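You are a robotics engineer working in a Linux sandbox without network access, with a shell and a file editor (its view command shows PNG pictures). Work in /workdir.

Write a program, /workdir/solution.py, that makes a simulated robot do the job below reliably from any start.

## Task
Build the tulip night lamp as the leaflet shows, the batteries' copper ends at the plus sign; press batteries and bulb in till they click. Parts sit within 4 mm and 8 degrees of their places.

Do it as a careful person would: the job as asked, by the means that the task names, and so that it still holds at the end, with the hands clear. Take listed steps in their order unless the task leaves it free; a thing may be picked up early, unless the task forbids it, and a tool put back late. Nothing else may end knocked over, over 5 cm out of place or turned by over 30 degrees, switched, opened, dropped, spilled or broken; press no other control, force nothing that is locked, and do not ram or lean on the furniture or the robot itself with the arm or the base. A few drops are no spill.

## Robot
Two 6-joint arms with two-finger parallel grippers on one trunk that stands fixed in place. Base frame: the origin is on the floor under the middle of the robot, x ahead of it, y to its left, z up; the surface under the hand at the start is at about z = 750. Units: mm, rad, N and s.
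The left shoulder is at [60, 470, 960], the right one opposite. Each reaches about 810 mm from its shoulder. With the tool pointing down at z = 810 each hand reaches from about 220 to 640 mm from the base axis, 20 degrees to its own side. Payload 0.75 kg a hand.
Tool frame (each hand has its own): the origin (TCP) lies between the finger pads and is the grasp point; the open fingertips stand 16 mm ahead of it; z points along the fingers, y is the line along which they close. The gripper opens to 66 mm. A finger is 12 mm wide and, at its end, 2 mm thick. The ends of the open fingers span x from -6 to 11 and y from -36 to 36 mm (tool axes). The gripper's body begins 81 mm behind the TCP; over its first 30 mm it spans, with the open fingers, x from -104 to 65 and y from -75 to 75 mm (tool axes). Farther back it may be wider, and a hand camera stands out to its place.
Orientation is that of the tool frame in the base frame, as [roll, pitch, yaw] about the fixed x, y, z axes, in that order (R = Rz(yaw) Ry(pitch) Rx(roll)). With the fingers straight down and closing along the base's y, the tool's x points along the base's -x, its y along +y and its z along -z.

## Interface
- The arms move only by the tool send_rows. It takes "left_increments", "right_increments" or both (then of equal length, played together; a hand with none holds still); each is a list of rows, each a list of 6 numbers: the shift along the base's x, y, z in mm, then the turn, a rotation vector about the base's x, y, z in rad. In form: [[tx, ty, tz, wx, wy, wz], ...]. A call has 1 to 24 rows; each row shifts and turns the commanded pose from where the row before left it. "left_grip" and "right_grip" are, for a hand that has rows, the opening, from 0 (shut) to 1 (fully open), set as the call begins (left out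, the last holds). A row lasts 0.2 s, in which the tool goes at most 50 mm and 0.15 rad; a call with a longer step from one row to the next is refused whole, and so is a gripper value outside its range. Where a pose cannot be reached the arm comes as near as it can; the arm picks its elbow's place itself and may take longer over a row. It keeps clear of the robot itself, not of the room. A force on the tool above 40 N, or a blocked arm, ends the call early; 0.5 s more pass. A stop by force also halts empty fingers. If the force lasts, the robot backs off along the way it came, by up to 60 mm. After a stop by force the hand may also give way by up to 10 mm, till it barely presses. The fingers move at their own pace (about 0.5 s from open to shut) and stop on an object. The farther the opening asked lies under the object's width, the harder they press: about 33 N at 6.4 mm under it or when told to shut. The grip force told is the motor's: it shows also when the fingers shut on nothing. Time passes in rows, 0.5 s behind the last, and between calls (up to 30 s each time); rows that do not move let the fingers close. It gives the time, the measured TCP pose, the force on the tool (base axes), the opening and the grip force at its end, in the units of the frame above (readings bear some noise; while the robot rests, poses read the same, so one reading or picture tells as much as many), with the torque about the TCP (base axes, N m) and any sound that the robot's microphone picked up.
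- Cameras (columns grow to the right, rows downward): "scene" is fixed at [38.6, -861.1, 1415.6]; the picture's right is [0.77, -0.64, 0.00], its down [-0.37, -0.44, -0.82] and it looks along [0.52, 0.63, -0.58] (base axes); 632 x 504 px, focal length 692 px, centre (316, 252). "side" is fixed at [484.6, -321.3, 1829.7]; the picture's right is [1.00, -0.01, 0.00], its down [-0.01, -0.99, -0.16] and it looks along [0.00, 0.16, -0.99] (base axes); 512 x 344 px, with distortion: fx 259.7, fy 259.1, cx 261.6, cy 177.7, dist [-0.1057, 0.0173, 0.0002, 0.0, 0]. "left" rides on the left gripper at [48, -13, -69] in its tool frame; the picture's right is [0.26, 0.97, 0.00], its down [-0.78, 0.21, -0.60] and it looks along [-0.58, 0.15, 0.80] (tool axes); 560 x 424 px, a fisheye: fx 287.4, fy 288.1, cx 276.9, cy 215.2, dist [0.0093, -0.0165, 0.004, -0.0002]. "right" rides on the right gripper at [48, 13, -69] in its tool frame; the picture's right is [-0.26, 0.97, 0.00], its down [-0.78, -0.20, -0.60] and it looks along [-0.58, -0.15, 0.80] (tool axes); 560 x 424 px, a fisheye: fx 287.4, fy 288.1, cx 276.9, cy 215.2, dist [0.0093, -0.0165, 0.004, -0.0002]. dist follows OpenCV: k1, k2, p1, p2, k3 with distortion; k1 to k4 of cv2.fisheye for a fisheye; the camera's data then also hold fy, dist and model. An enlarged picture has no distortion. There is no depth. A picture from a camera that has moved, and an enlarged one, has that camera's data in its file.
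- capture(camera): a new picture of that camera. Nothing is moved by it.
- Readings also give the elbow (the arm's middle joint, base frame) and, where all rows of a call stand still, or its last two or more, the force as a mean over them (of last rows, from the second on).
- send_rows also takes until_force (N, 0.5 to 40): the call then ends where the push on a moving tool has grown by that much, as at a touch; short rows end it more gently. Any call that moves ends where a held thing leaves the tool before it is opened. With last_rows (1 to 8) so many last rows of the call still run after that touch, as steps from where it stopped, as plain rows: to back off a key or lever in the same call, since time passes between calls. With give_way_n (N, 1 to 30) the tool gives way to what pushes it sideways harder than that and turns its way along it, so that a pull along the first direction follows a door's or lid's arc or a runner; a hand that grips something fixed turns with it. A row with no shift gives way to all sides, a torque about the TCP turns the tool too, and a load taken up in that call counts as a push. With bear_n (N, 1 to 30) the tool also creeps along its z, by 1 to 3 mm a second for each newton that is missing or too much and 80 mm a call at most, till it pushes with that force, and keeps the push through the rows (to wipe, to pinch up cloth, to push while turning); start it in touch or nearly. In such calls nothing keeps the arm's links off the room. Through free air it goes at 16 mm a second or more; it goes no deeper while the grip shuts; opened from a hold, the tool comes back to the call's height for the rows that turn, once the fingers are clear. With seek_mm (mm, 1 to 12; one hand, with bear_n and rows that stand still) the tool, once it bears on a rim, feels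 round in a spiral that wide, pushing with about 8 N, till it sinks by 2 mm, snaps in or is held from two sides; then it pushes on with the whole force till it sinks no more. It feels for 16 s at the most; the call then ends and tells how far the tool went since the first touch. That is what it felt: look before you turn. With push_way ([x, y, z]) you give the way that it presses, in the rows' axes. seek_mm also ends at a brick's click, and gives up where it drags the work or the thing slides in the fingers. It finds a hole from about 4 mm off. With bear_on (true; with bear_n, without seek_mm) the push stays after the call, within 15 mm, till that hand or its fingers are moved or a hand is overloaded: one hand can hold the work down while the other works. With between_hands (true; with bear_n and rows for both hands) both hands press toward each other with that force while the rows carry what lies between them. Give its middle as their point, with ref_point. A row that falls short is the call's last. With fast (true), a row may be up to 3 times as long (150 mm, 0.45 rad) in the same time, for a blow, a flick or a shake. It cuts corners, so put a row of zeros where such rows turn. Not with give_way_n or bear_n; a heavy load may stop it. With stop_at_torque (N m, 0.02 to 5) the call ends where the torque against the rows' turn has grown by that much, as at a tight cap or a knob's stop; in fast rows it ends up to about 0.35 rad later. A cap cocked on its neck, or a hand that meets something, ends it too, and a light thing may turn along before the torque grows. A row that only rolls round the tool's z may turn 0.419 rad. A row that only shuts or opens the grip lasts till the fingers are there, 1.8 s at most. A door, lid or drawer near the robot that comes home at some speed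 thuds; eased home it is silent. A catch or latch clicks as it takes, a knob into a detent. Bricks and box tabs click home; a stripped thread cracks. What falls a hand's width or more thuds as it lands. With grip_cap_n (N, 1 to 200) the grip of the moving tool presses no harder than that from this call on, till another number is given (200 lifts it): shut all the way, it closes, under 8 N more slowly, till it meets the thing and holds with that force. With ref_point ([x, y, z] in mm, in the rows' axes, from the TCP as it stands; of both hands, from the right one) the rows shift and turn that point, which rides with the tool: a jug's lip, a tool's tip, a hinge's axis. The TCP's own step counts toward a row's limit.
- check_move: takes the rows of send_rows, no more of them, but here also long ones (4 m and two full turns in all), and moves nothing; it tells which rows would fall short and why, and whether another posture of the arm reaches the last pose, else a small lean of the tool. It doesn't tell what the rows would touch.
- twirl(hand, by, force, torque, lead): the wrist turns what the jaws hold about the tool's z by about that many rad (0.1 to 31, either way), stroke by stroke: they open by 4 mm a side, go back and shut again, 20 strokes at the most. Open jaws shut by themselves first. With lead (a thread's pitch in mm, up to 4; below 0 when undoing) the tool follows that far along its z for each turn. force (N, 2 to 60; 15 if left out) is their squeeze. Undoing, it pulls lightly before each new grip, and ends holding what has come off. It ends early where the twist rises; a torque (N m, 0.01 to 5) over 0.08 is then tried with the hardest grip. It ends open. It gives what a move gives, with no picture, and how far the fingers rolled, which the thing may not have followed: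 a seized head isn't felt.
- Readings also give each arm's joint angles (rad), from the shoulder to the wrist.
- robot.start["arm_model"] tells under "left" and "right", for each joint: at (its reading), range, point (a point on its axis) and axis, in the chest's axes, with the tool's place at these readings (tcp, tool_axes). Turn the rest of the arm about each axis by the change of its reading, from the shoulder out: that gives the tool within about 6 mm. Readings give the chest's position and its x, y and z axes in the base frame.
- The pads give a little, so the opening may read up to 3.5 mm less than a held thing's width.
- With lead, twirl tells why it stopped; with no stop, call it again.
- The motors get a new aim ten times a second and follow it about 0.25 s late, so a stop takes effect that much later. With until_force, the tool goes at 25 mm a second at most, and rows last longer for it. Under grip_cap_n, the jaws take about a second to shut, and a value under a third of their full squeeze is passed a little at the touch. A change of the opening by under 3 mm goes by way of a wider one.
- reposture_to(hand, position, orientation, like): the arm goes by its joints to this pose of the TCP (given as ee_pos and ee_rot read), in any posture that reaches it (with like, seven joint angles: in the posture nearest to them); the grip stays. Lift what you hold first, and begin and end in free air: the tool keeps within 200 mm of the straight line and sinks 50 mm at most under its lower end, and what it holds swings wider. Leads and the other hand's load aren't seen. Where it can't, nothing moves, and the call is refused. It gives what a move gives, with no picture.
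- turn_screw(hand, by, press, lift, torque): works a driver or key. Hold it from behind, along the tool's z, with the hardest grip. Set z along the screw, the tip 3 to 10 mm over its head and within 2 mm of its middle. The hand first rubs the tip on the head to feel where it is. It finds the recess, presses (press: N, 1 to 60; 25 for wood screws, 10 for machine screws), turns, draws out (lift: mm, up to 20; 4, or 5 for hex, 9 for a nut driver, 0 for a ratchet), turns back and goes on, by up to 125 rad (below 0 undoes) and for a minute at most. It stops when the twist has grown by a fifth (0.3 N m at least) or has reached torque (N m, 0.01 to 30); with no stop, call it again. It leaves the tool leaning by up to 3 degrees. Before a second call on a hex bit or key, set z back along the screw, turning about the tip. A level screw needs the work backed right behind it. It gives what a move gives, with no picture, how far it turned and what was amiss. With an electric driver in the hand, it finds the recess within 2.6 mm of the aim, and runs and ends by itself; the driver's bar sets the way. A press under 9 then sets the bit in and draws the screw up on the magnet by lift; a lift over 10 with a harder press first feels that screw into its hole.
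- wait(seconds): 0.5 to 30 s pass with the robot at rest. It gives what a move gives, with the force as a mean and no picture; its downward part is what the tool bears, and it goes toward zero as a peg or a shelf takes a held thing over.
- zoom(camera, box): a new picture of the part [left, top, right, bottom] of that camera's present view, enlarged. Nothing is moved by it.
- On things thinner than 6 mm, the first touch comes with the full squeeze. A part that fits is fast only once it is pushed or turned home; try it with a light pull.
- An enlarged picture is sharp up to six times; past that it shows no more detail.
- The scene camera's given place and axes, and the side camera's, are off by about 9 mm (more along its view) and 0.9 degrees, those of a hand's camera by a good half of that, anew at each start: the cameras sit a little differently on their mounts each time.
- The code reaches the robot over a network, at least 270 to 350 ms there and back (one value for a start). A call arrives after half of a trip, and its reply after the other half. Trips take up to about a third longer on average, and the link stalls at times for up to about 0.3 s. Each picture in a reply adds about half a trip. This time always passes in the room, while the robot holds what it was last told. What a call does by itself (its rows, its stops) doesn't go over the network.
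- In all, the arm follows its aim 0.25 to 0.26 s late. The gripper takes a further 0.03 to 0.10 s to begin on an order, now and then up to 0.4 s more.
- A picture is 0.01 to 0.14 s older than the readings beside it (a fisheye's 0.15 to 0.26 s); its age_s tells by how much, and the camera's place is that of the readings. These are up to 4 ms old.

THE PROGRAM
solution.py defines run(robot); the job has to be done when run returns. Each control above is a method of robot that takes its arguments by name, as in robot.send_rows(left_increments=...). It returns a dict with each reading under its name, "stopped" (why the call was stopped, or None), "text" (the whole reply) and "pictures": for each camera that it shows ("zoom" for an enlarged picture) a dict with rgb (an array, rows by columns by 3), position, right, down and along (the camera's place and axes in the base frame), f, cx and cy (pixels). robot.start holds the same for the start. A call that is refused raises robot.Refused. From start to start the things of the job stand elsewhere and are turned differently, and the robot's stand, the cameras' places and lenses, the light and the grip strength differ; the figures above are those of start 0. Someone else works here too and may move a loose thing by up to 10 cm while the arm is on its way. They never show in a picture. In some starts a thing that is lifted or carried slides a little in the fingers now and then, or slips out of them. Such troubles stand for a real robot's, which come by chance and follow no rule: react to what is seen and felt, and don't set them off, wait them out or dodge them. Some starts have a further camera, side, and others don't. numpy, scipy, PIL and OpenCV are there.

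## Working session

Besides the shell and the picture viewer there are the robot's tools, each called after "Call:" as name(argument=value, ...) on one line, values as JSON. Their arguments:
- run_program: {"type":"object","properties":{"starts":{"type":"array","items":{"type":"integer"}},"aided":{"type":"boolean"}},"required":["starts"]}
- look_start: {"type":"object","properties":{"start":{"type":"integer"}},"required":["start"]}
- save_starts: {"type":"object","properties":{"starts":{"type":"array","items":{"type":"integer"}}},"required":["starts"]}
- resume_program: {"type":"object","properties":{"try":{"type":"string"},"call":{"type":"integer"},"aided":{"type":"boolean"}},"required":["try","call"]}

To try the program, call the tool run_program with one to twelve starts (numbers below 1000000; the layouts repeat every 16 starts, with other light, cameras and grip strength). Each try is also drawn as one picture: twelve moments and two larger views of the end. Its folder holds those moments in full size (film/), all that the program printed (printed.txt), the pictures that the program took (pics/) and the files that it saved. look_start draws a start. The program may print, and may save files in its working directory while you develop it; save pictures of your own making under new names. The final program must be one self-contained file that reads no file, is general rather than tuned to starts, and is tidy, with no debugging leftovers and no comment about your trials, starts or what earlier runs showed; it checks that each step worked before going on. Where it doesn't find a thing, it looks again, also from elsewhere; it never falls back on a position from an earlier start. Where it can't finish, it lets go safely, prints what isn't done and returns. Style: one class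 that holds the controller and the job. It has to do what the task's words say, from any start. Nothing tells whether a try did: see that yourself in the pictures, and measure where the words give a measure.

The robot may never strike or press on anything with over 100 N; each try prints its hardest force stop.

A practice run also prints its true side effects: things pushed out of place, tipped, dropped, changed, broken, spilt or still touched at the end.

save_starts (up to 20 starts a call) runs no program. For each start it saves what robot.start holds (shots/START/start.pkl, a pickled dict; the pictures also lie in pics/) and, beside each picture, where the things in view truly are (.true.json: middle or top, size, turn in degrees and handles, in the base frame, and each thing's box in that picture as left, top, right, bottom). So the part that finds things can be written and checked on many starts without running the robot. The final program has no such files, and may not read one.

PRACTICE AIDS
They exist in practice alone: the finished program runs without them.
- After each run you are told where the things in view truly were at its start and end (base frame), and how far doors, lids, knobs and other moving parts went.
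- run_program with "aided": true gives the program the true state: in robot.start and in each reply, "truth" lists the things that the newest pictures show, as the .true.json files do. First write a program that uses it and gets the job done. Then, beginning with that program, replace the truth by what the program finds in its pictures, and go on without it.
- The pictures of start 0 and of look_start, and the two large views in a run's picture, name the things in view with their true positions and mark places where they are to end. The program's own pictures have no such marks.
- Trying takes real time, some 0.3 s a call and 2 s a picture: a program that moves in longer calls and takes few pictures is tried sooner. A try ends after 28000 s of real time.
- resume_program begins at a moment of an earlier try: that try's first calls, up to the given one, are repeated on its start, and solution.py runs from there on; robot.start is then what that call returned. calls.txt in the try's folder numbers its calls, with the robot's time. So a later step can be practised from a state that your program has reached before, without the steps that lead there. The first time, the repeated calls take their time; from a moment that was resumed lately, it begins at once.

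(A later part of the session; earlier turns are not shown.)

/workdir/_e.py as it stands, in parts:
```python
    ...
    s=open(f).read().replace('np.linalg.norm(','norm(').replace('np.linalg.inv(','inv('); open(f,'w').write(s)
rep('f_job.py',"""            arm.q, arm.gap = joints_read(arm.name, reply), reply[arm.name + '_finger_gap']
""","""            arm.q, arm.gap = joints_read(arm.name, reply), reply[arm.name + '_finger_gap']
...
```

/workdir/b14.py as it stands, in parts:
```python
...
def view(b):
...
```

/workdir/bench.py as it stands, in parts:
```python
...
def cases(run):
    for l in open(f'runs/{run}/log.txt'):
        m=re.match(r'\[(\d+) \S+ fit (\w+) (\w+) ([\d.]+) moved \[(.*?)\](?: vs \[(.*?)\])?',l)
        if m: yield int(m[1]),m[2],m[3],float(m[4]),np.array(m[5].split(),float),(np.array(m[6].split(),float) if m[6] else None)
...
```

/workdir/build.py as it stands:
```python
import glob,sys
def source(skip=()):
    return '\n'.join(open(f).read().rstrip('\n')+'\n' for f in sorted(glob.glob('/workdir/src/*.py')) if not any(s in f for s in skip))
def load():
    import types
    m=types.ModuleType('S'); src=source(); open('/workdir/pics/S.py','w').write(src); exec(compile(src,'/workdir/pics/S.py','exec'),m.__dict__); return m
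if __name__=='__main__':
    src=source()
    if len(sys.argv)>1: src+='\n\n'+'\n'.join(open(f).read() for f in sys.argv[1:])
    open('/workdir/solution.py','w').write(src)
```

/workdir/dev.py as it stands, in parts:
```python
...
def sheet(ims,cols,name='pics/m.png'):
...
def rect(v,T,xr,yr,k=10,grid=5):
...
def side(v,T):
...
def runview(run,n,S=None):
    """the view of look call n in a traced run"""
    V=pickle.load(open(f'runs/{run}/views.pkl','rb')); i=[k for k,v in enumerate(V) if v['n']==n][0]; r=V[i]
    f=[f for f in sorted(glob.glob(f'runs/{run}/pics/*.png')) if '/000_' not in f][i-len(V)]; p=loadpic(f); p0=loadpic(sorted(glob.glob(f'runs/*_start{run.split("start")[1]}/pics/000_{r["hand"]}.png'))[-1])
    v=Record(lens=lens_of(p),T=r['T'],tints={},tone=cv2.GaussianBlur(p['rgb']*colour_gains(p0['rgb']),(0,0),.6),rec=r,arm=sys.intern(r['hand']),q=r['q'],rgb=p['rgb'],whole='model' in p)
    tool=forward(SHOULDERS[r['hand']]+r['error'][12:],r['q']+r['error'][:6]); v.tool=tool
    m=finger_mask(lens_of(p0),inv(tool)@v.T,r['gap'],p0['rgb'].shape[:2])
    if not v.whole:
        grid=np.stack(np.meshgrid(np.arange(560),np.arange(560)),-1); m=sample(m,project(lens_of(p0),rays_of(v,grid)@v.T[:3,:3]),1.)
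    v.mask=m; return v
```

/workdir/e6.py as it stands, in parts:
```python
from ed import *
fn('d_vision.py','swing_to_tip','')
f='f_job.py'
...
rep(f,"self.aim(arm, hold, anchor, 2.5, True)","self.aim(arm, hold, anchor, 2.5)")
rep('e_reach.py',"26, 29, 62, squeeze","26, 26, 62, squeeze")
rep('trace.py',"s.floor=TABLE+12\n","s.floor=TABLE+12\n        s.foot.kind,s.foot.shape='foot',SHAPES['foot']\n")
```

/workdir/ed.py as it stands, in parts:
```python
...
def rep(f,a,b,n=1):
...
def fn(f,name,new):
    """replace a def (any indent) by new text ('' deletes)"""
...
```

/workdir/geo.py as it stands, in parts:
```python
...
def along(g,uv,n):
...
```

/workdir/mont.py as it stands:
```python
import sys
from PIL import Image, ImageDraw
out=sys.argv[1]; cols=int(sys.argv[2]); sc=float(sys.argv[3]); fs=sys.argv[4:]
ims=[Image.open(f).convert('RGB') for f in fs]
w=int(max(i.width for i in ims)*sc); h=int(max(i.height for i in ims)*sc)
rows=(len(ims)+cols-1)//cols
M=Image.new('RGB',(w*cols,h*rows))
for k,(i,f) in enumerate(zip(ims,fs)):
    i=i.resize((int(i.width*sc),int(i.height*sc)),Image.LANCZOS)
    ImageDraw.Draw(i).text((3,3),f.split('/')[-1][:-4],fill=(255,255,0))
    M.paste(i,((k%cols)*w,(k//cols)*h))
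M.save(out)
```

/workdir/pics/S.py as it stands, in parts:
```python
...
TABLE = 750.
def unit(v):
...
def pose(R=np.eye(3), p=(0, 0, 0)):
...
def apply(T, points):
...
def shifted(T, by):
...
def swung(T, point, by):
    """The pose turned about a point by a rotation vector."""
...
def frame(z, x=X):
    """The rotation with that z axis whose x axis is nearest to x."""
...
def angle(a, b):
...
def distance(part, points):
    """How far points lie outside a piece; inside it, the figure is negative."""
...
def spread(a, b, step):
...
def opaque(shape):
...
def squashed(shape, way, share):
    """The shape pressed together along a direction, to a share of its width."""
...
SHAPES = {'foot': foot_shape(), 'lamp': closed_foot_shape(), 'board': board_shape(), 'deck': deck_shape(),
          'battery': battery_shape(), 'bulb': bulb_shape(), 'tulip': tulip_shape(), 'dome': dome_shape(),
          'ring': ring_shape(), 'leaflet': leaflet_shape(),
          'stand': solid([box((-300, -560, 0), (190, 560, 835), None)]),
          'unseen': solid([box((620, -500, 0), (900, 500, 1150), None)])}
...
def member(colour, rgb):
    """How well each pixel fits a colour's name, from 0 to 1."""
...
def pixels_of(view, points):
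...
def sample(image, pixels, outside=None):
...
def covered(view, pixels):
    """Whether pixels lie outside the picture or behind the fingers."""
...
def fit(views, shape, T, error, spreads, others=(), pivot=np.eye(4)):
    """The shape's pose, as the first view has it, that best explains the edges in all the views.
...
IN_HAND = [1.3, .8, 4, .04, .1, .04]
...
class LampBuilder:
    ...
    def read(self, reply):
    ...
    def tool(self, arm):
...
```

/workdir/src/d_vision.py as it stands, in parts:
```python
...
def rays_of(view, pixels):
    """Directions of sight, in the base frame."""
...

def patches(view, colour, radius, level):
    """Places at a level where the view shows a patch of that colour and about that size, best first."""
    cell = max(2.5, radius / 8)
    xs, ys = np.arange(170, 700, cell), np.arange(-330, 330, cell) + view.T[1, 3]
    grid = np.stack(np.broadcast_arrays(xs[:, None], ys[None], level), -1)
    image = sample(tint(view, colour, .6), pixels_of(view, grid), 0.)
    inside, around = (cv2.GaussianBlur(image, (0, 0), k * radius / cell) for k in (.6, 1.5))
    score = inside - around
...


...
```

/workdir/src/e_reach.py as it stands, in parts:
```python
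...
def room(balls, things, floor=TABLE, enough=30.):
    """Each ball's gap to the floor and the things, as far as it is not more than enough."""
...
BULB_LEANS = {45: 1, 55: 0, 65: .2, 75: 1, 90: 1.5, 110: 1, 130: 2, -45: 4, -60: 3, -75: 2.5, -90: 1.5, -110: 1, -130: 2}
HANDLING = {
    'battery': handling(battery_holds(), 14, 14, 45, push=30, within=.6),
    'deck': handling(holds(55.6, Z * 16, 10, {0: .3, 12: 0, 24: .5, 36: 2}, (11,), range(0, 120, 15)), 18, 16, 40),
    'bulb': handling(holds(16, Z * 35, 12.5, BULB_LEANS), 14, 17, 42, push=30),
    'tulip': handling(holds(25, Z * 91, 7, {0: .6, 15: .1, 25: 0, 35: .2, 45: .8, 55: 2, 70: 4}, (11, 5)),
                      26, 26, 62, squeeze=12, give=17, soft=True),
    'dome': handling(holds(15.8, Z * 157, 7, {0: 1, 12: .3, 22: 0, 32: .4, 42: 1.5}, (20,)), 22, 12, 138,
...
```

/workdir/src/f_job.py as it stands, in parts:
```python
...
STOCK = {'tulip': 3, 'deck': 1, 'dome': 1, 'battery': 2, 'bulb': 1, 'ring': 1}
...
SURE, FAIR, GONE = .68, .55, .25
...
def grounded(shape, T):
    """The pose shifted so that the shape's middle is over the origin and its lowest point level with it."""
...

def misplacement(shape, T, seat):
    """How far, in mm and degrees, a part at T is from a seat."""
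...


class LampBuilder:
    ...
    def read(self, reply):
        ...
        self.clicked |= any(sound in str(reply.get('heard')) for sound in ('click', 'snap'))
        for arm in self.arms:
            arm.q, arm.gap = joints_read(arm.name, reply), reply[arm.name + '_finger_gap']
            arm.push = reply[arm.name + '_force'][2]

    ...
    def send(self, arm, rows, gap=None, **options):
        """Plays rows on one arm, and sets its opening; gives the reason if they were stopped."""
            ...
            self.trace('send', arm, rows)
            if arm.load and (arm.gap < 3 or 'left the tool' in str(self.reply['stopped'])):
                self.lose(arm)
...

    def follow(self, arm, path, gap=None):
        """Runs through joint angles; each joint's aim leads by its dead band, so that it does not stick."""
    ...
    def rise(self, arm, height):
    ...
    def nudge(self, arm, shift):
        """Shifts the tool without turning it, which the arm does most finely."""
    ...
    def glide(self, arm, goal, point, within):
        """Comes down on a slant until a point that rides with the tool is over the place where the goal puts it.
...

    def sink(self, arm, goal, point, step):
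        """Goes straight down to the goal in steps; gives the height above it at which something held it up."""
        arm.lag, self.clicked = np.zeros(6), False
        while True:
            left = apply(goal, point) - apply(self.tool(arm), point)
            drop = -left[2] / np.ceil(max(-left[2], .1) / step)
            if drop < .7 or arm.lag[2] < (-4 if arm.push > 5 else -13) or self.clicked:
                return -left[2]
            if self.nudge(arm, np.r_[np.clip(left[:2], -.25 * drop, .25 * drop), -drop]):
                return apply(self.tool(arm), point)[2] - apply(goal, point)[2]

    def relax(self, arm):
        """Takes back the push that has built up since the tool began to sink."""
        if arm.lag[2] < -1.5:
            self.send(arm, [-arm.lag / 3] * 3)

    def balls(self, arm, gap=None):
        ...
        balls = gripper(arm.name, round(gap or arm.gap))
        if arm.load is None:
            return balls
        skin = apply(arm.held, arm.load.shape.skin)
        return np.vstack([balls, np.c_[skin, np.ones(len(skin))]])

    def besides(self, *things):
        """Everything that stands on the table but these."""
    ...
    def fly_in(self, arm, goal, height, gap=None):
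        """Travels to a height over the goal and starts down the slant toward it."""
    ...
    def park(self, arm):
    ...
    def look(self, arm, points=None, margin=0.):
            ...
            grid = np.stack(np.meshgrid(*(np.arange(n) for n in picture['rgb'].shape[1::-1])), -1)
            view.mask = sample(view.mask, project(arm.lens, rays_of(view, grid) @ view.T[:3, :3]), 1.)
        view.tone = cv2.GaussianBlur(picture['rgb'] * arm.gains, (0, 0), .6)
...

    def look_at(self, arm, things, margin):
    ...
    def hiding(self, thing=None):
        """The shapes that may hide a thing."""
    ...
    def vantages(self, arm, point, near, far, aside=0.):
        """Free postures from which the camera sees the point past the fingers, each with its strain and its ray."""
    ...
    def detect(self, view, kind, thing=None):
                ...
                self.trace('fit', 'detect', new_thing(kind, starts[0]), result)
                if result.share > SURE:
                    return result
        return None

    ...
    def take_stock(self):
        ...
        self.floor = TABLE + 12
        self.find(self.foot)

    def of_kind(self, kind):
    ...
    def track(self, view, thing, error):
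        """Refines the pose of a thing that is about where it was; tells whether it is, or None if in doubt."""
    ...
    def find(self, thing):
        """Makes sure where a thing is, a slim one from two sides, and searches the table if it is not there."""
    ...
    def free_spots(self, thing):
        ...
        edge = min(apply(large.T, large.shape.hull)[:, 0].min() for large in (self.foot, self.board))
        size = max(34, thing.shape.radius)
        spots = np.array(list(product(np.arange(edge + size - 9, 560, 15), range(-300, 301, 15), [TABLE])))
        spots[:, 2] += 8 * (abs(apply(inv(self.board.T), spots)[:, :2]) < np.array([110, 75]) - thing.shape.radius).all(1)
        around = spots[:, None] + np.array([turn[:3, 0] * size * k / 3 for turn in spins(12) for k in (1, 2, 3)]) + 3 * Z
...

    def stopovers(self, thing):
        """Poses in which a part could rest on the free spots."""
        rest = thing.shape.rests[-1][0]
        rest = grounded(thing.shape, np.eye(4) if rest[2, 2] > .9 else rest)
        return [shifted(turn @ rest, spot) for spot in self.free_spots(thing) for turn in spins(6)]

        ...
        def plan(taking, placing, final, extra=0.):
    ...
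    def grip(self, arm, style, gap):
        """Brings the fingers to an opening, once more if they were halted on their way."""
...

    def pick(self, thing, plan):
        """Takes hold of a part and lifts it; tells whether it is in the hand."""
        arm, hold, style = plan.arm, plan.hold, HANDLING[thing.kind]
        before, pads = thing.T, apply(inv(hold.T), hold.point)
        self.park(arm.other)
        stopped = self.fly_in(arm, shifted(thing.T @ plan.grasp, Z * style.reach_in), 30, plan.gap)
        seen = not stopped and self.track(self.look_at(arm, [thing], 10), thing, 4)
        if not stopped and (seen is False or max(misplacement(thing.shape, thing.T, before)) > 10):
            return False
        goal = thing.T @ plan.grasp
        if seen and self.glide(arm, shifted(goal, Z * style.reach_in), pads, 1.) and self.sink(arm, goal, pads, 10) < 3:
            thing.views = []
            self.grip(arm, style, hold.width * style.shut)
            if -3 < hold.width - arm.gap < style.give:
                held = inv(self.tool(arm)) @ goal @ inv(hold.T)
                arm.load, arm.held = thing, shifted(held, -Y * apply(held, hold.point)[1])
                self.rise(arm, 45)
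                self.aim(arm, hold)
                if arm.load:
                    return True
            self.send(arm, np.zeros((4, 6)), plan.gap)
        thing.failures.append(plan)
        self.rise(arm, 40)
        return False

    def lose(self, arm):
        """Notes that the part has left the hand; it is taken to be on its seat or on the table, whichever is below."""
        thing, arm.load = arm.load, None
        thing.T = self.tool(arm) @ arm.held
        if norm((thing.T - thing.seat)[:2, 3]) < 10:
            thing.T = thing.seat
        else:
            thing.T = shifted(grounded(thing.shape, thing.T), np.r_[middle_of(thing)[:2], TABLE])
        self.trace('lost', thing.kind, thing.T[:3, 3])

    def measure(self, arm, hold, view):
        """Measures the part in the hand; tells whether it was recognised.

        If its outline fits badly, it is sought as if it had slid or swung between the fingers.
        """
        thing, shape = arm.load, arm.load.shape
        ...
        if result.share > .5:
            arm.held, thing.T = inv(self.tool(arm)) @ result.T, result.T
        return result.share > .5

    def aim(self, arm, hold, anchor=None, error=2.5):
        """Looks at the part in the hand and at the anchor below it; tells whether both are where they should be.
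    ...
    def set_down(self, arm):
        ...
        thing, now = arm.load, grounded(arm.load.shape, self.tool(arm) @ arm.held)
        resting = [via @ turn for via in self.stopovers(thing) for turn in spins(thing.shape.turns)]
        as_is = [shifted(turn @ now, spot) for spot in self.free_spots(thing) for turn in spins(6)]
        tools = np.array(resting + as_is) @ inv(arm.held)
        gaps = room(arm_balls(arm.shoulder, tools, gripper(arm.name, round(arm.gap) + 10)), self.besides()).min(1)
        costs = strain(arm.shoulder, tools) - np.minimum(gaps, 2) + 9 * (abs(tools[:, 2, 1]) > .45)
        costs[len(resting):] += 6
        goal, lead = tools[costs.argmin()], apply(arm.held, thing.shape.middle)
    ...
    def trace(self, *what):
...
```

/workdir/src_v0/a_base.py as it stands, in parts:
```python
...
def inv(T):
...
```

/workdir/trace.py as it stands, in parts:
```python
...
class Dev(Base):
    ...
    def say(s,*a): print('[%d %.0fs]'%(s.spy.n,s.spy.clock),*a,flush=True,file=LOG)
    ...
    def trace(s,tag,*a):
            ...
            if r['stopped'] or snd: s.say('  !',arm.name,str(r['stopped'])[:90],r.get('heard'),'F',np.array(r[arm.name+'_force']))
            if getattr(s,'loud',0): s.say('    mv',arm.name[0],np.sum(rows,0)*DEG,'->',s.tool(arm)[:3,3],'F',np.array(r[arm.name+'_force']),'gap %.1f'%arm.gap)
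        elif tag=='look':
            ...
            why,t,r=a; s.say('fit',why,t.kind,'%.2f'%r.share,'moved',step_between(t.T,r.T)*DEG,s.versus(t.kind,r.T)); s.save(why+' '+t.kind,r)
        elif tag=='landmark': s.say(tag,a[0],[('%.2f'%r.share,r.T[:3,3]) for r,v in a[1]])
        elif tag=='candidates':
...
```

View /workdir/pics/m.png

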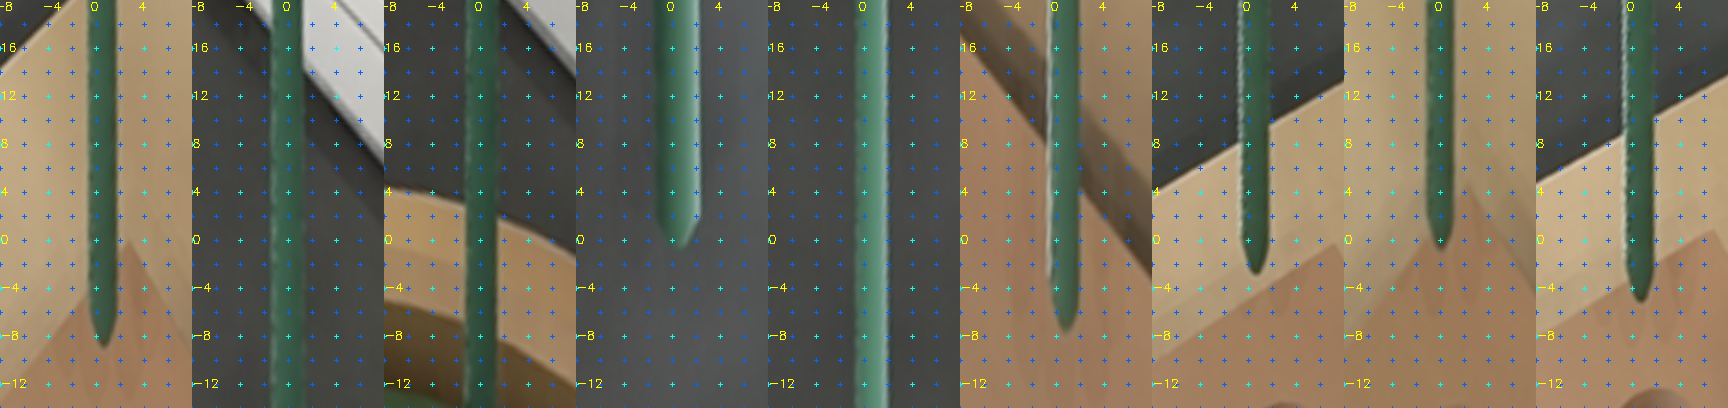

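```bash
cd /workdir && cat > t2.py <<'E'
from dev import *
import re
def stem_end(view, T):
    heights = np.arange(-26, 36, .5)
    line, across = apply(T, heights[:, None] * Z), unit(np.cross(T[:3, 2], view.T[:3, 3] - T[:3, 3]))
    pixels = pixels_of(view, np.array([line + across * side for side in (-3.2, -.4, 0, .4, 3.2)]))
    tone = sample(view.tone, pixels)
    middle = tone[1:4].mean(0, keepdims=True)
    contrast = norm(tone[[0, 4]] - middle, axis=2).min(0)
    ev = member('stem', middle)[0] * contrast / (contrast + 8) - .2
    k = np.argmin(np.cumsum(ev))
    return heights[k], covered(view, pixels[2:3])[0][max(0,k-6)], ev
ims=[]; rows=[]
for run in sys.argv[1:]:
    V=pickle.load(open(f'runs/{run}/views.pkl','rb'))
    L=open(f'runs/{run}/log.txt').read()
    ns=[int(n) for n in re.findall(r'\[(\d+) \d+s\] fit (?:held|slid) tulip',L)]
    for n in ns:
        nxt=[r for r in V if r['n']>n]; v=runview(run,n)
        if not v.rec['held']: continue
        T=v.tool@v.rec['held'][0][1]; held=v.rec['held'][0][1]
        shape=squashed(SHAPES['tulip'],held[1,:3],np.clip(v.rec['gap']/25,.4,1))
        f=fit([v],shape,T,4,IN_HAND,(),pose(frame(held[2,:3]-T[2,:3],held[0,:3]),Z*91)); T=f.T
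        e,c,ev=stem_end(v,T)
        im=rect(v,side(v,T),(-6,6),(-20,30),6,100); cv2.line(im,(0,int((30-e)*6)),(20,int((30-e)*6)),(255,0,0) if c else (255,255,0),2); cv2.line(im,(52,180),(72,180),(0,255,255),1)
        cv2.putText(im,str(n),(2,24),0,.45,(255,255,255)); cv2.putText(im,'%.2f'%f.share,(2,40),0,.45,(255,255,255)); cv2.putText(im,'z%d'%T[2,3],(2,56),0,.45,(255,255,255)); ims.append(im)
sheet(ims,24)
E
OMP_NUM_THREADS=1 python3 t2.py 023_start38 023_start37 023_start33 023_start47 023_start46
```

```text
(no output)
```

View /workdir/pics/m.png

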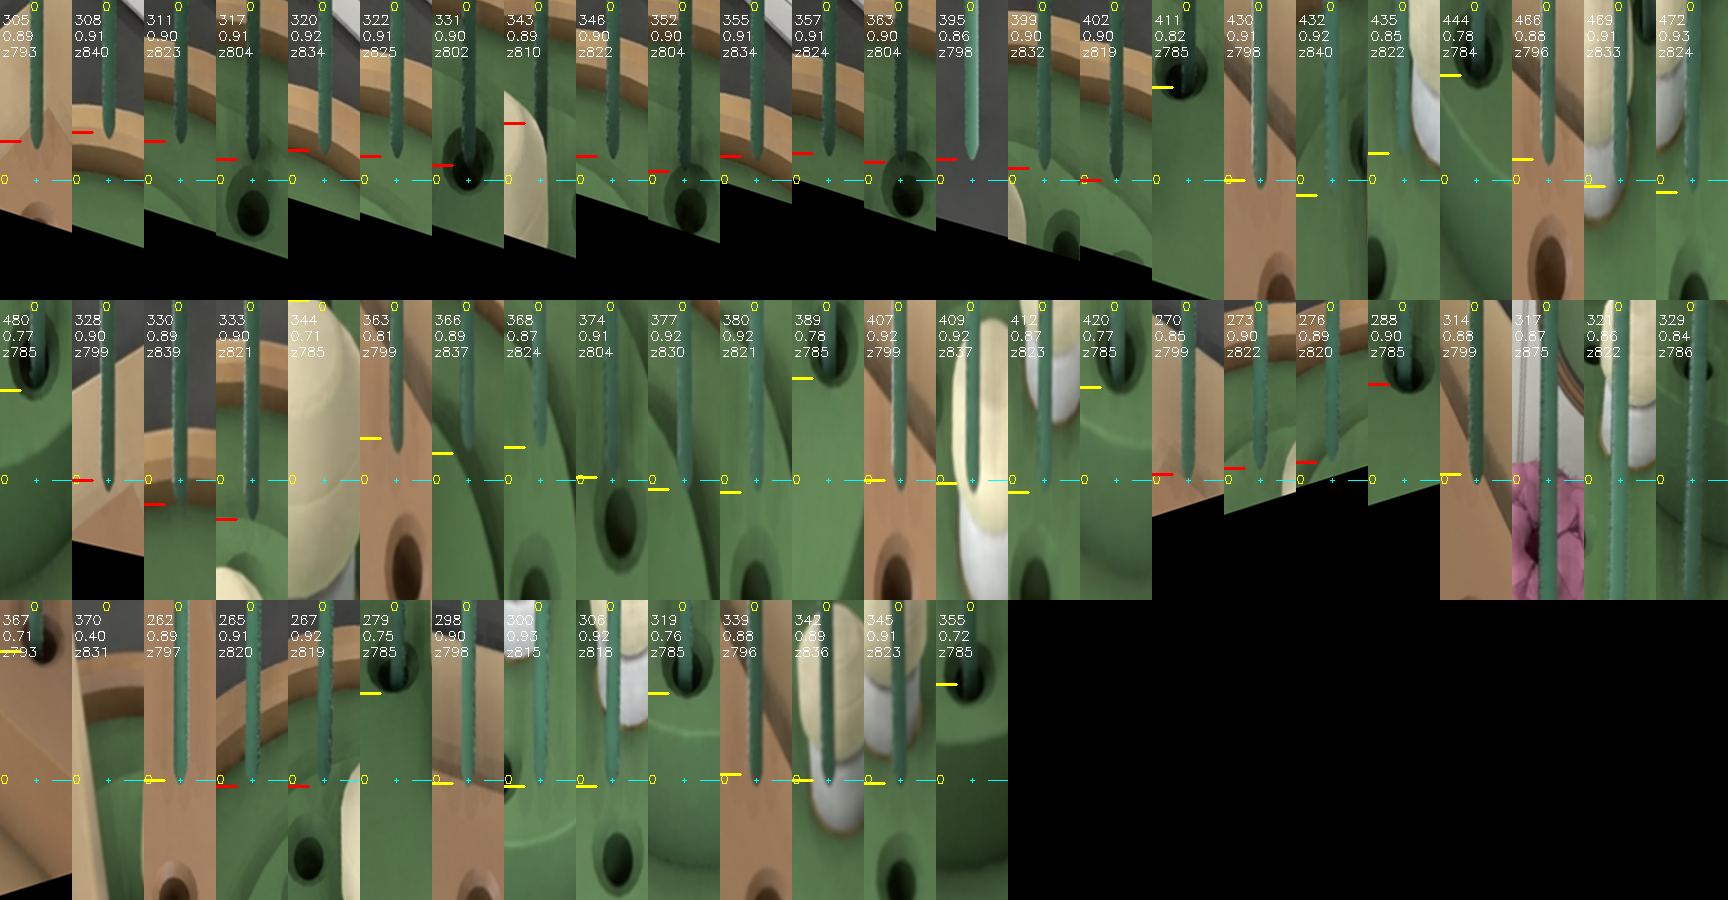

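```bash
cd /workdir && python3 - <<'E'
import json,glob
seen=set()
for f in sorted(glob.glob('shots/[0-3]/pics/*.true.json')):
    d=json.load(open(f)); d=d if isinstance(d,list) else d.get('things',d)
    for t in d:
        if t['name'] not in seen or 'ring' in t['name']: seen.add(t['name']); print(f[6:8],{k:v for k,v in t.items() if k!='box'})
E
grep -n "detect tulip" runs/023_start33/log.txt | tail -8
```

```text
0/ {'name': 'wooden lamp foot', 'centre': [574.0, -199.0, 771.0], 'size': [132.0, 132.0, 43.0], 'yaw': -176.0, 'tilt': 0, 'foot_top_z': [750.0, 793.0]}
0/ {'name': 'green moss deck', 'centre': [432.0, -387.0, 770.0], 'size': [112.0, 112.0, 25.0], 'yaw': -43.0, 'tilt': 0, 'foot_top_z': [758.0, 783.0]}
0/ {'name': 'pink chenille tulip', 'centre': [469.0, 109.0, 810.0], 'size': [26.0, 26.0, 105.0], 'yaw': -85.0, 'tilt': 3, 'foot_top_z': [757.0, 864.0]}
0/ {'name': 'clear dome', 'centre': [485.0, -574.0, 842.0], 'size': [111.0, 111.0, 168.0], 'yaw': -80.0, 'tilt': 0, 'foot_top_z': [758.0, 925.0]}
0/ {'name': 'pink bow ring', 'centre': [578.0, -63.0, 757.0], 'size': [44.0, 35.0, 15.0], 'yaw': 49.0, 'tilt': 0, 'foot_top_z': [750.0, 765.0]}
0/ {'name': 'teal battery', 'centre': [376.0, 168.0, 757.0], 'size': [50.0, 14.0, 14.0], 'yaw': 165.0, 'tilt': 0, 'foot_top_z': [750.0, 764.0]}
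0/ {'name': 'plug-in bulb', 'centre': [341.0, -239.0, 757.0], 'size': [16.0, 16.0, 46.0], 'yaw': 136.0, 'tilt': 85, 'foot_top_z': [746.0, 768.0]}
0/ {'name': 'tulip board', 'centre': [434.0, 30.0, 764.0], 'size': [240.0, 170.0, 28.0], 'yaw': -85.0, 'tilt': 0, 'foot_top_z': [750.0, 778.0]}
0/ {'name': 'green floral tape roll', 'centre': [610.0, 295.0, 756.0], 'size': [62.0, 62.0, 12.0], 'yaw': -90.0, 'tilt': 0, 'foot_top_z': [750.0, 762.0]}
0/ {'name': 'pink bow ring', 'centre': [578.0, -63.0, 757.0], 'size': [44.0, 35.0, 15.0], 'yaw': 49.0, 'tilt': 0, 'foot_top_z': [750.0, 765.0]}
0/ {'name': 'pink bow ring', 'centre': [578.0, -63.0, 757.0], 'size': [44.0, 35.0, 15.0], 'yaw': 49.0, 'tilt': 0, 'foot_top_z': [750.0, 765.0]}
0/ {'name': 'pink bow ring', 'centre': [578.0, -63.0, 757.0], 'size': [44.0, 35.0, 15.0], 'yaw': 49.0, 'tilt': 0, 'foot_top_z': [750.0, 765.0]}
1/ {'name': 'pink bow ring', 'centre': [330.0, -39.0, 757.0], 'size': [44.0, 35.0, 15.0], 'yaw': -3.0, 'tilt': 0, 'foot_top_z': [750.0, 765.0]}
1/ {'name': 'dome board', 'centre': [315.0, -268.0, 754.0], 'size': [310.0, 170.0, 8.0], 'yaw': -89.0, 'tilt': 0, 'foot_top_z': [750.0, 758.0]}
1/ {'name': 'night lamp leaflet', 'centre': [710.0, 15.0, 926.0], 'size': [280.0, 243.0, 352.0], 'yaw': -90.0, 'tilt': 0, 'foot_top_z': [750.0, 1102.0]}
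1/ {'name': 'pink bow ring', 'centre': [330.0, -39.0, 757.0], 'size': [44.0, 35.0, 15.0], 'yaw': -3.0, 'tilt': 0, 'foot_top_z': [750.0, 765.0]}
1/ {'name': 'pink bow ring', 'centre': [330.0, -39.0, 757.0], 'size': [44.0, 35.0, 15.0], 'yaw': -3.0, 'tilt': 0, 'foot_top_z': [750.0, 765.0]}
1/ {'name': 'pink bow ring', 'centre': [330.0, -39.0, 757.0], 'size': [44.0, 35.0, 15.0], 'yaw': -3.0, 'tilt': 0, 'foot_top_z': [750.0, 765.0]}
2/ {'name': 'pink bow ring', 'centre': [356.0, -162.0, 757.0], 'size': [44.0, 35.0, 15.0], 'yaw': 1.0, 'tilt': 0, 'foot_top_z': [750.0, 765.0]}
2/ {'name': 'pink bow ring', 'centre': [356.0, -162.0, 757.0], 'size': [44.0, 35.0, 15.0], 'yaw': 1.0, 'tilt': 0, 'foot_top_z': [750.0, 765.0]}
2/ {'name': 'pink bow ring', 'centre': [356.0, -162.0, 757.0], 'size': [44.0, 35.0, 15.0], 'yaw': 1.0, 'tilt': 0, 'foot_top_z': [750.0, 765.0]}
2/ {'name': 'pink bow ring', 'centre': [356.0, -162.0, 757.0], 'size': [44.0, 35.0, 15.0], 'yaw': 1.0, 'tilt': 0, 'foot_top_z': [750.0, 765.0]}
3/ {'name': 'pink bow ring', 'centre': [504.0, -23.0, 757.0], 'size': [44.0, 35.0, 15.0], 'yaw': 175.0, 'tilt': 0, 'foot_top_z': [750.0, 765.0]}
3/ {'name': 'spare glue stick', 'centre': [475.0, 420.0, 753.0], 'size': [100.0, 7.0, 7.0], 'yaw': -86.0, 'tilt': 0, 'foot_top_z': [750.0, 757.0]}
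3/ {'name': 'pliers', 'centre': [548.0, 398.0, 758.0], 'size': [173.0, 40.0, 16.0], 'yaw': -80.0, 'tilt': 1, 'foot_top_z': [748.0, 767.0], 'handles': [[548.0, 439.0, 757.0]]}
3/ {'name': 'pink bow ring', 'centre': [504.0, -23.0, 757.0], 'size': [44.0, 35.0, 15.0], 'yaw': 175.0, 'tilt': 0, 'foot_top_z': [750.0, 765.0]}
3/ {'name': 'pink bow ring', 'centre': [504.0, -23.0, 757.0], 'size': [44.0, 35.0, 15.0], 'yaw': 175.0, 'tilt': 0, 'foot_top_z': [750.0, 765.0]}
3/ {'name': 'pink bow ring', 'centre': [504.0, -23.0, 757.0], 'size': [44.0, 35.0, 15.0], 'yaw': 175.0, 'tilt': 0, 'foot_top_z': [750.0, 765.0]}
371:[336 775s] fit detect tulip 0.58 moved [ -2.6   4.3 -10.6   0.4   0.4   0. ] vs [ 64.3 104.5  -3.1]
372:[337 775s] fit detect tulip 0.43 moved [  5.3 -12.9  17.2   0.3   0.7   0. ] vs [-27.6  -2.7  24.7]
373:[338 775s] fit detect tulip 0.08 moved [ 9.1 -3.3  0.2 -0.2 -0.2  0. ] vs [110.4 162.4   7.7]
374:[339 775s] fit detect tulip 0.59 moved [ 40.7  78.9  26.6  10.5  20.2 -54.6] vs [ -4.5  27.8 -35.5]
376:[343 791s] fit detect tulip 0.09 moved [-5.4 -2.1 -0.4 -0.1  0.6  0. ] vs [ 49.1 111.2 -10.9]
377:[344 791s] fit detect tulip 0.16 moved [  5.7   3.8 -12.9   0.5   0.2  -0. ] vs [114.8 208.9 -23.4]
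378:[345 791s] fit detect tulip 0.17 moved [ 5.  -1.2 -3.9 -0.1 -0.4  0. ] vs [ 88.7 179.5 -14.4]
379:[346 791s] fit detect tulip 0.79 moved [ 173.3   43.5  -34.8  -29.1   -6.5 -152.6] vs [167.3 258.6 -58.3]
```

```bash
cd /workdir && python3 mont.py pics/m.png 4 1 runs/023_start33/f33[679]*detect* runs/023_start33/f346*detect*
```

```text
(no output)
```

View /workdir/pics/m.png

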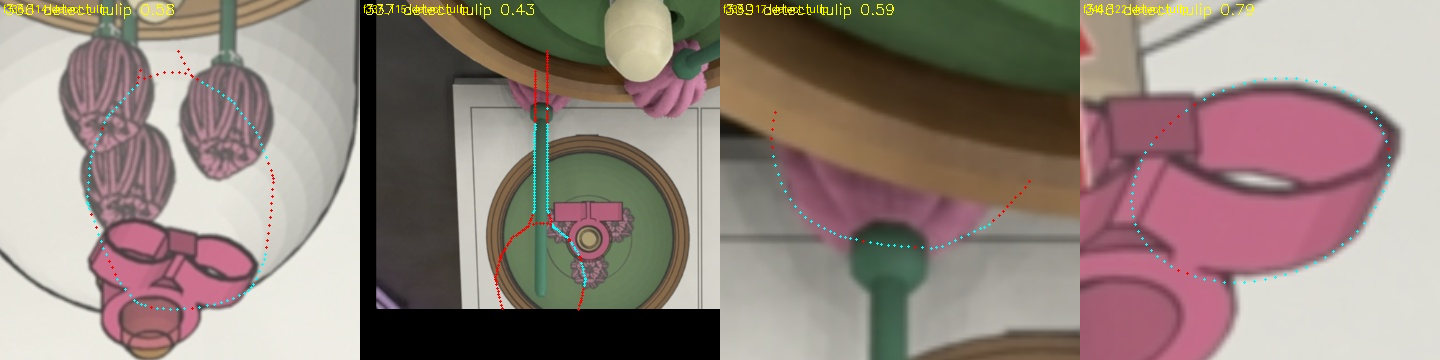

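```bash
cd /workdir && cp -r src src_023 && cat > e1.py <<'E'
from ed import *
fn('f_job.py','sink','''
    def sink(self, arm, goal, point, step):
        """Goes straight down to the goal in steps; gives the height above it at which something held it up."""
        arm.lag, self.clicked = np.zeros(6), False
        left = whole = apply(goal, point) - apply(self.tool(arm), point)
        for _ in range(int(abs(whole[2]) / step) + 5):
            drop = -left[2] / np.ceil(max(-left[2], .1) / step)
            behind = .2 * min(0, whole[2] - left[2] + 30) - arm.lag[2]
            if drop < .7 or behind > (4 if arm.push > 5 else 13) or self.clicked:
                break
            stopped = self.nudge(arm, np.r_[np.clip(left[:2], -.25 * drop, .25 * drop), -drop])
            left = apply(goal, point) - apply(self.tool(arm), point)
            if stopped:
                break
        return -left[2]
''')
rep('f_job.py',"rays_of(view, grid) @ view.T[:3, :3]), 1.)","rays_of(view, grid) @ view.T[:3, :3]))")
rep('dev.py',"rays_of(v,grid)@v.T[:3,:3]),1.)","rays_of(v,grid)@v.T[:3,:3]))")
rep('d_vision.py','''def patches(view''','''def onto_stem_end(view, T, pinch, others):
    """A held tulip's pose, swung about the pinch till its tip is where the view shows the stem to end."""
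    eye, heights = view.T[:3, 3], np.arange(-60, 36, .5)
    line, across = apply(T, heights[:, None] * Z), unit(np.cross(T[:3, 2], eye - pinch))
    pixels = pixels_of(view, np.array([line + across * side for side in (-3.2, -.4, 0, .4, 3.2)]))
    tone, unseen = sample(view.tone, pixels), covered(view, pixels).any(0)
    middle = tone[1:4].mean(0, keepdims=True)
    contrast = norm(tone[[0, 4]] - middle, axis=2).min(0)
    end = np.argmin(np.cumsum(member('stem', middle)[0] * contrast / (contrast + 8) * ~unseen - .2))
    best = min((swung(T, pinch, across * a) for a in np.arange(-120, 121) * .003),
               key=lambda P: angle(P[:3, 3] - eye, line[end] - eye))
    sight = spread(best[:3, 3], eye, 3)[1:]
    hidden = any(distance(part, apply(inv(P), sight)).min() < 1.5 for shape, P in others for part in opaque(shape))
    return T if hidden or heights[end] > 33 or unseen[max(0, end - 3)] and heights[end] > 0 else best


def patches(view''')
rep('f_job.py','''            arm.held, thing.T = inv(self.tool(arm)) @ result.T, result.T
''','''            thing.T = onto_stem_end(view, result.T, pinch, others) if thing.kind == 'tulip' else result.T
            arm.held = inv(self.tool(arm)) @ thing.T
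            self.trace('tip', thing.T[:3, 3] - result.T[:3, 3])
''')
rep('trace.py',"        elif tag=='landmark'","        elif tag=='tip':\n            if norm(a[0])>1.5: s.say(tag,a[0])\n        elif tag=='landmark'")
rep('trace.py',"'gap %.1f'%arm.gap)","'gap %.1f'%arm.gap,'g%.1f'%r[arm.name+'_grip_force'])")
rep('e_reach.py',"""{0: .6, 15: .1, 25: 0, 35: .2, 45: .8, 55: 2, 70: 4}, (11, 5)),
                      26, 26, 62, squeeze=12""","""TULIP_LEANS, (11, 5)), 26, 26, 134, mouth=110,
                      squeeze=12""")
rep('e_reach.py',"HANDLING = {","TULIP_LEANS = {0: .6, 15: .1, 25: 0, 33: .1, 40: .5, 48: 2.5, 57: 4, 70: 6}\nHANDLING = {")
fn('f_job.py','pick','''
    def pick(self, thing, plan):
        """Takes hold of a part and lifts it; tells whether it is in the hand."""
        arm, hold, style = plan.arm, plan.hold, HANDLING[thing.kind]
        before, pads = thing.T, apply(inv(hold.T), hold.point)
        self.park(arm.other)
        stopped = self.fly_in(arm, shifted(thing.T @ plan.grasp, Z * style.reach_in), 30, plan.gap)
        view = self.look_at(arm, [thing], 10)
        seen = not stopped and self.track(view, thing, 4)
        if not stopped and (seen is False or max(misplacement(thing.shape, thing.T, before)) > 10):
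            return False
        bases = [other for other in self.besides(thing)
                 if room(np.r_[thing.T[:3, 3], 0], [other], 0) < 0 and self.track(view, other, 5)]
        goal = thing.T @ plan.grasp
        if seen and self.glide(arm, shifted(goal, Z * style.reach_in), pads, 1.) and self.sink(arm, goal, pads, 10) < 3:
            thing.views = []
            self.grip(arm, style, hold.width * style.shut)
            if -3 < hold.width - arm.gap < style.give:
                held = inv(self.tool(arm)) @ goal @ inv(hold.T)
                arm.load, arm.held = thing, shifted(held, -Y * apply(held, hold.point)[1])
                self.lift(arm, bases)
                self.aim(arm, hold)
                if arm.load:
                    return True
            self.send(arm, np.zeros((4, 6)), plan.gap)
        thing.failures.append(plan)
        self.rise(arm, 40)
        return False

    def lift(self, arm, bases):
        """Lifts the part in the hand, and puts it back if one of the bases on which it stood comes along.

        A standing tulip is first set upright, or it would jam in its hole.
        """
        start, T = self.tool(arm), self.tool(arm) @ arm.held
        upright = swung(start, apply(T, Z * 10), np.cross(T[:3, 2], Z) * (arm.load.kind == 'tulip' and T[2, 2] > .9))
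        self.follow(arm, self.line(arm, [start, upright, shifted(upright, Z * 45)]))
        if arm.load and bases:
            self.hiding()
            view = self.look_at(arm, [arm.load], 10)
            if any(self.track(view, base, 5) is False for base in bases):
                self.follow(arm, self.line(arm, [self.tool(arm), upright]))
                self.lose(arm)
''')
rep('f_job.py','''        thing, arm.load = arm.load, None
        thing.T = self.tool(arm) @ arm.held
''','''        if arm.load is None:
            return
        thing, arm.load = arm.load, None
        thing.T = self.tool(arm) @ arm.held
''')
rep('f_job.py',"if arm.load and (arm.gap < 3 or 'left the tool' in str(self.reply['stopped'])):","if arm.gap < 3 or 'left the tool' in str(self.reply['stopped']):")
rep('f_job.py','''                if result.share > SURE:
                    return result
''','''                buried = kind in STOCK and apply(result.T, shape.hull)[:, 2].min() < TABLE - 14
                if result.share > SURE and not buried:
                    return result
''')
rep('f_job.py','''        size = max(34, thing.shape.radius)
''','''        extent = norm(apply(resting(thing.shape), thing.shape.hull)[:, :2], axis=1).max()
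        size = max(34, extent + 6)
''')
rep('f_job.py',"np.array([110, 75]) - thing.shape.radius)","np.array([110, 75]) - extent)")
rep('f_job.py','''        rest = thing.shape.rests[-1][0]
        rest = grounded(thing.shape, np.eye(4) if rest[2, 2] > .9 else rest)
        return [shifted(turn @ rest, spot)''','''        return [shifted(turn @ resting(thing.shape), spot)''')
rep('f_job.py','''def misplacement(''','''def resting(shape):
    """The pose in which a part rests on a bare, level surface at the origin."""
    rest = shape.rests[-1][0]
    return grounded(shape, np.eye(4) if rest[2, 2] > .9 else rest)


def misplacement(''')
rep('f_job.py',"        resting = [via @ turn","        at_rest = [via @ turn")
rep('f_job.py',"np.array(resting + as_is)","np.array(at_rest + as_is)")
rep('f_job.py',"costs[len(resting):]","costs[len(at_rest):]")
rep('f_job.py','''        for arm in self.arms:
            for v in self.vantages(arm, point, near, near + 90) if arm.load is None else []:
''','''        for far, arm in product((90, 260), [arm for arm in self.arms if arm.load is None]):
            for v in self.vantages(arm, point, near, near + far) if far == 90 or not options else []:
''')
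rep('f_job.py','''        self.find(self.foot)
        for part in [part''','''        self.park(busy)
        self.find(self.foot)
        for part in [part''')
E
python3 e1.py && sed -n '/def face/,/def find(/p' src/f_job.py && cat scene.py | head -40
```

```text
    def face(self, thing):
        """Brings a free camera close over a thing, with a clear line of sight from a new side."""
        point, options = middle_of(thing), []
        near, steep = 110 + thing.shape.radius, {'foot': .97, 'tulip': .7}.get(thing.kind, .85)
        for far, arm in product((90, 260), [arm for arm in self.arms if arm.load is None]):
            for v in self.vantages(arm, point, near, near + far) if far == 90 or not options else []:
                line = point - v.ray * np.linspace(thing.shape.radius, v.reach, 16)[:, None]
                hidden = room(np.c_[line, np.linspace(.6 * thing.shape.radius, 5, 16)], self.besides(thing), 0).min() < 0
                stale = sum(5 * max(0, .9 - angle(v.ray, point - view.T[:3, 3])) + (view.arm is not arm)
                            for view in thing.views)
                effort = .3 * v.cost + .4 * abs(v.q - self.joints(arm)).max() + arm.parked + (arm.name == 'left')
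                options.append((effort + 6 * abs(v.ray[2] + steep) + 4 * hidden + stale + v.reach / 100, arm, v))
        if not options:
            raise RuntimeError(f'the {thing.kind} is out of sight')
        _, arm, best = min(options, key=lambda option: option[0])
        self.park(arm.other)
        self.travel(arm, best.T, gap=OPEN)
        return arm

    def find(self, thing):
from dev import *
KIND={'wooden lamp foot':'foot','green moss deck':'deck','pink chenille tulip':'tulip','clear dome':'dome','pink bow ring':'ring','teal battery':'battery','plug-in bulb':'bulb','tulip board':'board'}
def truths(s):
    T={}
    for f in glob.glob(f'shots/{s}/pics/*.true.json'):
        for t in json.load(open(f))['things']: T[t['name'],tuple(t['centre'])]=t
    return list(T.values())
def scene(s):
    b=builder(s); b.things=b.things[:1]; b.floor=762
    for t in truths(s):
        k=KIND.get(t['name'],'leaflet' if 'leaflet' in t['name'] else None); c=np.array(t['centre']); R=rot(Z*np.radians(t['yaw']))
        if k is None: continue
        if k=='leaflet': T=pose(rot(Z*np.radians(t['yaw']+90)),(*c[:2],750))@pose(p=X*-121.5)
        elif k=='battery': T=pose(frame(R@X,Z),c)
        elif k=='bulb': R=frame(R@[0,-1,.09],Z); T=pose(R,c-R@Z*23)
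        elif k=='ring': T=pose(R,np.r_[(c+R@Y*5)[:2],t['foot_top_z'][0]+1])
        else: T=pose(R,np.r_[c[:2],t['foot_top_z'][0]])
        b.things.append(new_thing(k,T))
    b.foot=b.of_kind('foot')[0]; b.lamp=[b.foot]; b.board=b.of_kind('board')[0]
    if not b.of_kind('leaflet'): b.things.append(new_thing('leaflet',pose(p=(max(600,b.foot.T[0,3]+65),-80,750))))
    return b
def lean_of(h): return np.degrees(np.arctan2(-h.T[2,0],-h.T[2,2]))
if __name__=='__main__':
  for s in map(int,sys.argv[1:]):
    b=scene(s); o=f'{s}:'; t0=time.time()
    def go(k,anchor,seat):
        global o
        if not [t for t in b.of_kind(k) if all(t is not p for p in b.lamp)]: o+=' (no %s)'%k; return new_thing(k,anchor.T@seat)
        t=b.loose(k); g=anchor.T@seat; p=b.choose(t,g)
        o+=f' {k[:3]} '+('%s%.1f/%.0f'%(p.arm.name[0],p.cost,lean_of(p.hold)) if p.cost<np.inf else 'inf')+('' if p.final else '*')
        if p.cost>9 and p.cost<np.inf:
            tool=(t.T@p.grasp)[None]; bl=arm_balls(p.arm.shoulder,tool,gripper(p.arm.name,round(p.gap)))[0]
            o+='(g%.0f s%.1f'%(p.gap,strain(p.arm.shoulder,tool)[0])+''.join(' %s %.1f r%.0f'%(x.kind,(r:=room(bl,[x],0)-.2*bl[:,3]).min(),bl[r.argmin(),3]) for x in b.besides(t) if (room(bl,[x],0)-.2*bl[:,3]).min()<1)+')'
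        t.T=g; b.lamp.append(t); return t
    for y in (-21,21): go('battery',b.foot,pose(frame(X,Z),(0,y,19.2)))
    d=go('deck',b.foot,pose(p=Z*30)); go('bulb',d,pose(p=Z*10))
    for h in sorted(DECK_HOLES, key=lambda hole: -np.linalg.norm(apply(d.T, hole) - SHOULDERS['right'])): go('tulip',d,pose(p=h+Z*4))
    d=go('dome',b.foot,pose(p=Z*34)); go('ring',d,pose(p=Z*143)); print(o,'%.0fs'%(time.time()-t0),flush=True)
```

```bash
cd /workdir && tail -25 runs/023_start33/log.txt | cut -c1-170; OMP_NUM_THREADS=1 timeout 500 python3 scene.py 0 1 2 3 4 5 6 7 > pics/s1.txt & OMP_NUM_THREADS=1 timeout 500 python3 scene.py 8 9 10 11 12 13 14 15 > pics/s2.txt; wait; cat pics/s1.txt pics/s2.txt
```

```text
    ~~~~~~~~~~~~^^^^^^^^^^^^^^^^^^^^^^^^^^^^^^^^^^^^^^^^^^^^^^^^^
  File "solution.py", line 1769, in install
    return Base.install(s,t,*a)
           ~~~~~~~~~~~~^^^^^^^^
  File "solution.py", line 1615, in install
    self.find(thing)
    ~~~~~~~~~^^^^^^^
  File "solution.py", line 1773, in find
    return Base.find(s,t)
           ~~~~~~~~~^^^^^
  File "solution.py", line 1348, in find
    result = self.detect(self.look(view.arm), thing.kind, thing)
  File "solution.py", line 1159, in detect
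    if unexplained(view, place, colour, others)]
       ~~~~~~~~~~~^^^^^^^^^^^^^^^^^^^^^^^^^^^^^
  File "solution.py", line 717, in unexplained
    if any(distance(part, points).min() < (6 if alike else 1) for part in opaque(shape)):
       ~~~^^^^^^^^^^^^^^^^^^^^^^^^^^^^^^^^^^^^^^^^^^^^^^^^^^^^^^^^^^^^^^^^^^^^^^^^^^^^^^
  File "solution.py", line 717, in <genexpr>
    if any(distance(part, points).min() < (6 if alike else 1) for part in opaque(shape)):
           ~~~~~~~~~~~~~~~~~~~~~~~~~~^^
    return umr_minimum(a, axis, None, out, keepdims, initial, where)
ValueError: zero-size array to reduction operation minimum which has no identity
[350 810s] end cpu 171.263695696
0: bat l5.1/-75* bat r1.7/75 dec r0.1/12 bul r0.6/55 tul r3.9/48 tul r0.1/33 tul r0.4/33 dom r0.5/32 rin r100.6/30*(g49 s0.7 dome -20.4 r14) 4s
1: bat l5.9/90* bat r7.8/90 dec r0.2/12 bul l4.4/75 tul l3.9/48 tul r1.1/40 tul r0.3/33 dom r0.9/32 rin r7.2/-0* 6s
2: bat l4.4/90* bat l4.7/90* dec r0.1/12 bul r3.6/90 tul r4.3/48 tul r0.3/33 tul r0.1/25 dom r0.0/22 rin r3.5/-0 4s
3: bat l7.6/-90* bat r0.2/90 dec r0.3/12 bul r6.9/-90* tul r0.5/33 tul r0.3/25 tul r0.1/15 dom r0.0/22 rin r2.8/30 9s
4: bat l7.6/105* bat l8.9/90* dec r0.3/-0 bul l8.1/75 tul l1.1/40 tul r0.4/33 tul r0.3/25 dom r0.1/22 rin r0.6/-0 11s
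5: bat l4.8/-75* bat r0.5/-90 dec r0.2/12 bul l7.2/90* tul r0.9/40 tul r0.1/25 tul r0.2/25 dom r0.0/22 rin r0.6/-0 8s
6: bat l9.5/90*(g26 s0.0) bat r17.6/-45*(g53 s1.8) dec r0.1/12 bul r6.5/75 tul r0.8/40 tul r0.1/25 tul r0.1/25 dom r0.5/32 rin r1.9/-15 11s
7: bat l6.9/-90* bat r3.2/-90 dec r0.3/12 bul r0.9/55 tul r0.1/33 tul r0.0/25 tul r0.2/25 dom r0.2/22 rin r0.9/-15 6s
8: bat l18.7/-90*(g20 s0.0 board -0.5 r1) bat r0.4/90 dec r0.2/12 bul r29.1/110*(g28 s0.8 tulip -4.9 r14) tul r4.9/48 tul r0.4/33 tul r0.0/25 dom r0.0/22 rin r3.1/30 7s
9: bat l6.2/-75* bat r0.9/-90 dec r0.1/12 bul r7.4/90 tul l3.7/40 tul r0.5/33 tul r0.1/15 dom r0.0/22 rin r0.8/-0 6s
10: bat l24.2/-135*(g26 s2.2) bat r1.7/90 dec r0.2/12 bul r0.9/55 tul r0.7/40 tul r0.2/33 tul r0.1/25 dom r0.4/32 rin l6.8/15* 4s
11: bat r1.4/105 bat r0.6/-90 dec r0.3/-0 bul r1.3/65 tul r0.1/25 tul r0.2/25 tul r0.1/15 dom r0.0/22 rin r0.1/-0 3s
12: bat r1.8/-90 bat r0.5/-90 dec r0.1/12 bul r1.0/65 tul r0.0/25 tul r0.0/25 tul r0.2/25 dom r0.0/22 rin r1.0/-0 3s
13: bat l4.7/-75* bat r0.5/-90 dec r0.3/-0 bul l5.5/110* tul l6.3/57 tul r1.8/40 tul r0.0/25 dom r0.0/22 rin r0.4/-0 8s
14: bat l5.5/90* bat r1.4/-75 dec r0.2/12 bul r0.8/55 tul l4.0/48 tul l1.2/40 tul r0.9/40 dom r0.8/32 rin l13.5/30*(g49 s1.7) 4s
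15: bat l11.2/-90*(g20 s0.1 bulb 0.2 r3) bat l14.5/-60*(g38 s0.9) dec r0.2/12 bul l1.1/55 tul l2.2/40 tul r0.9/40 tul r0.2/25 dom r0.0/22 rin r1.1/15 9s
```

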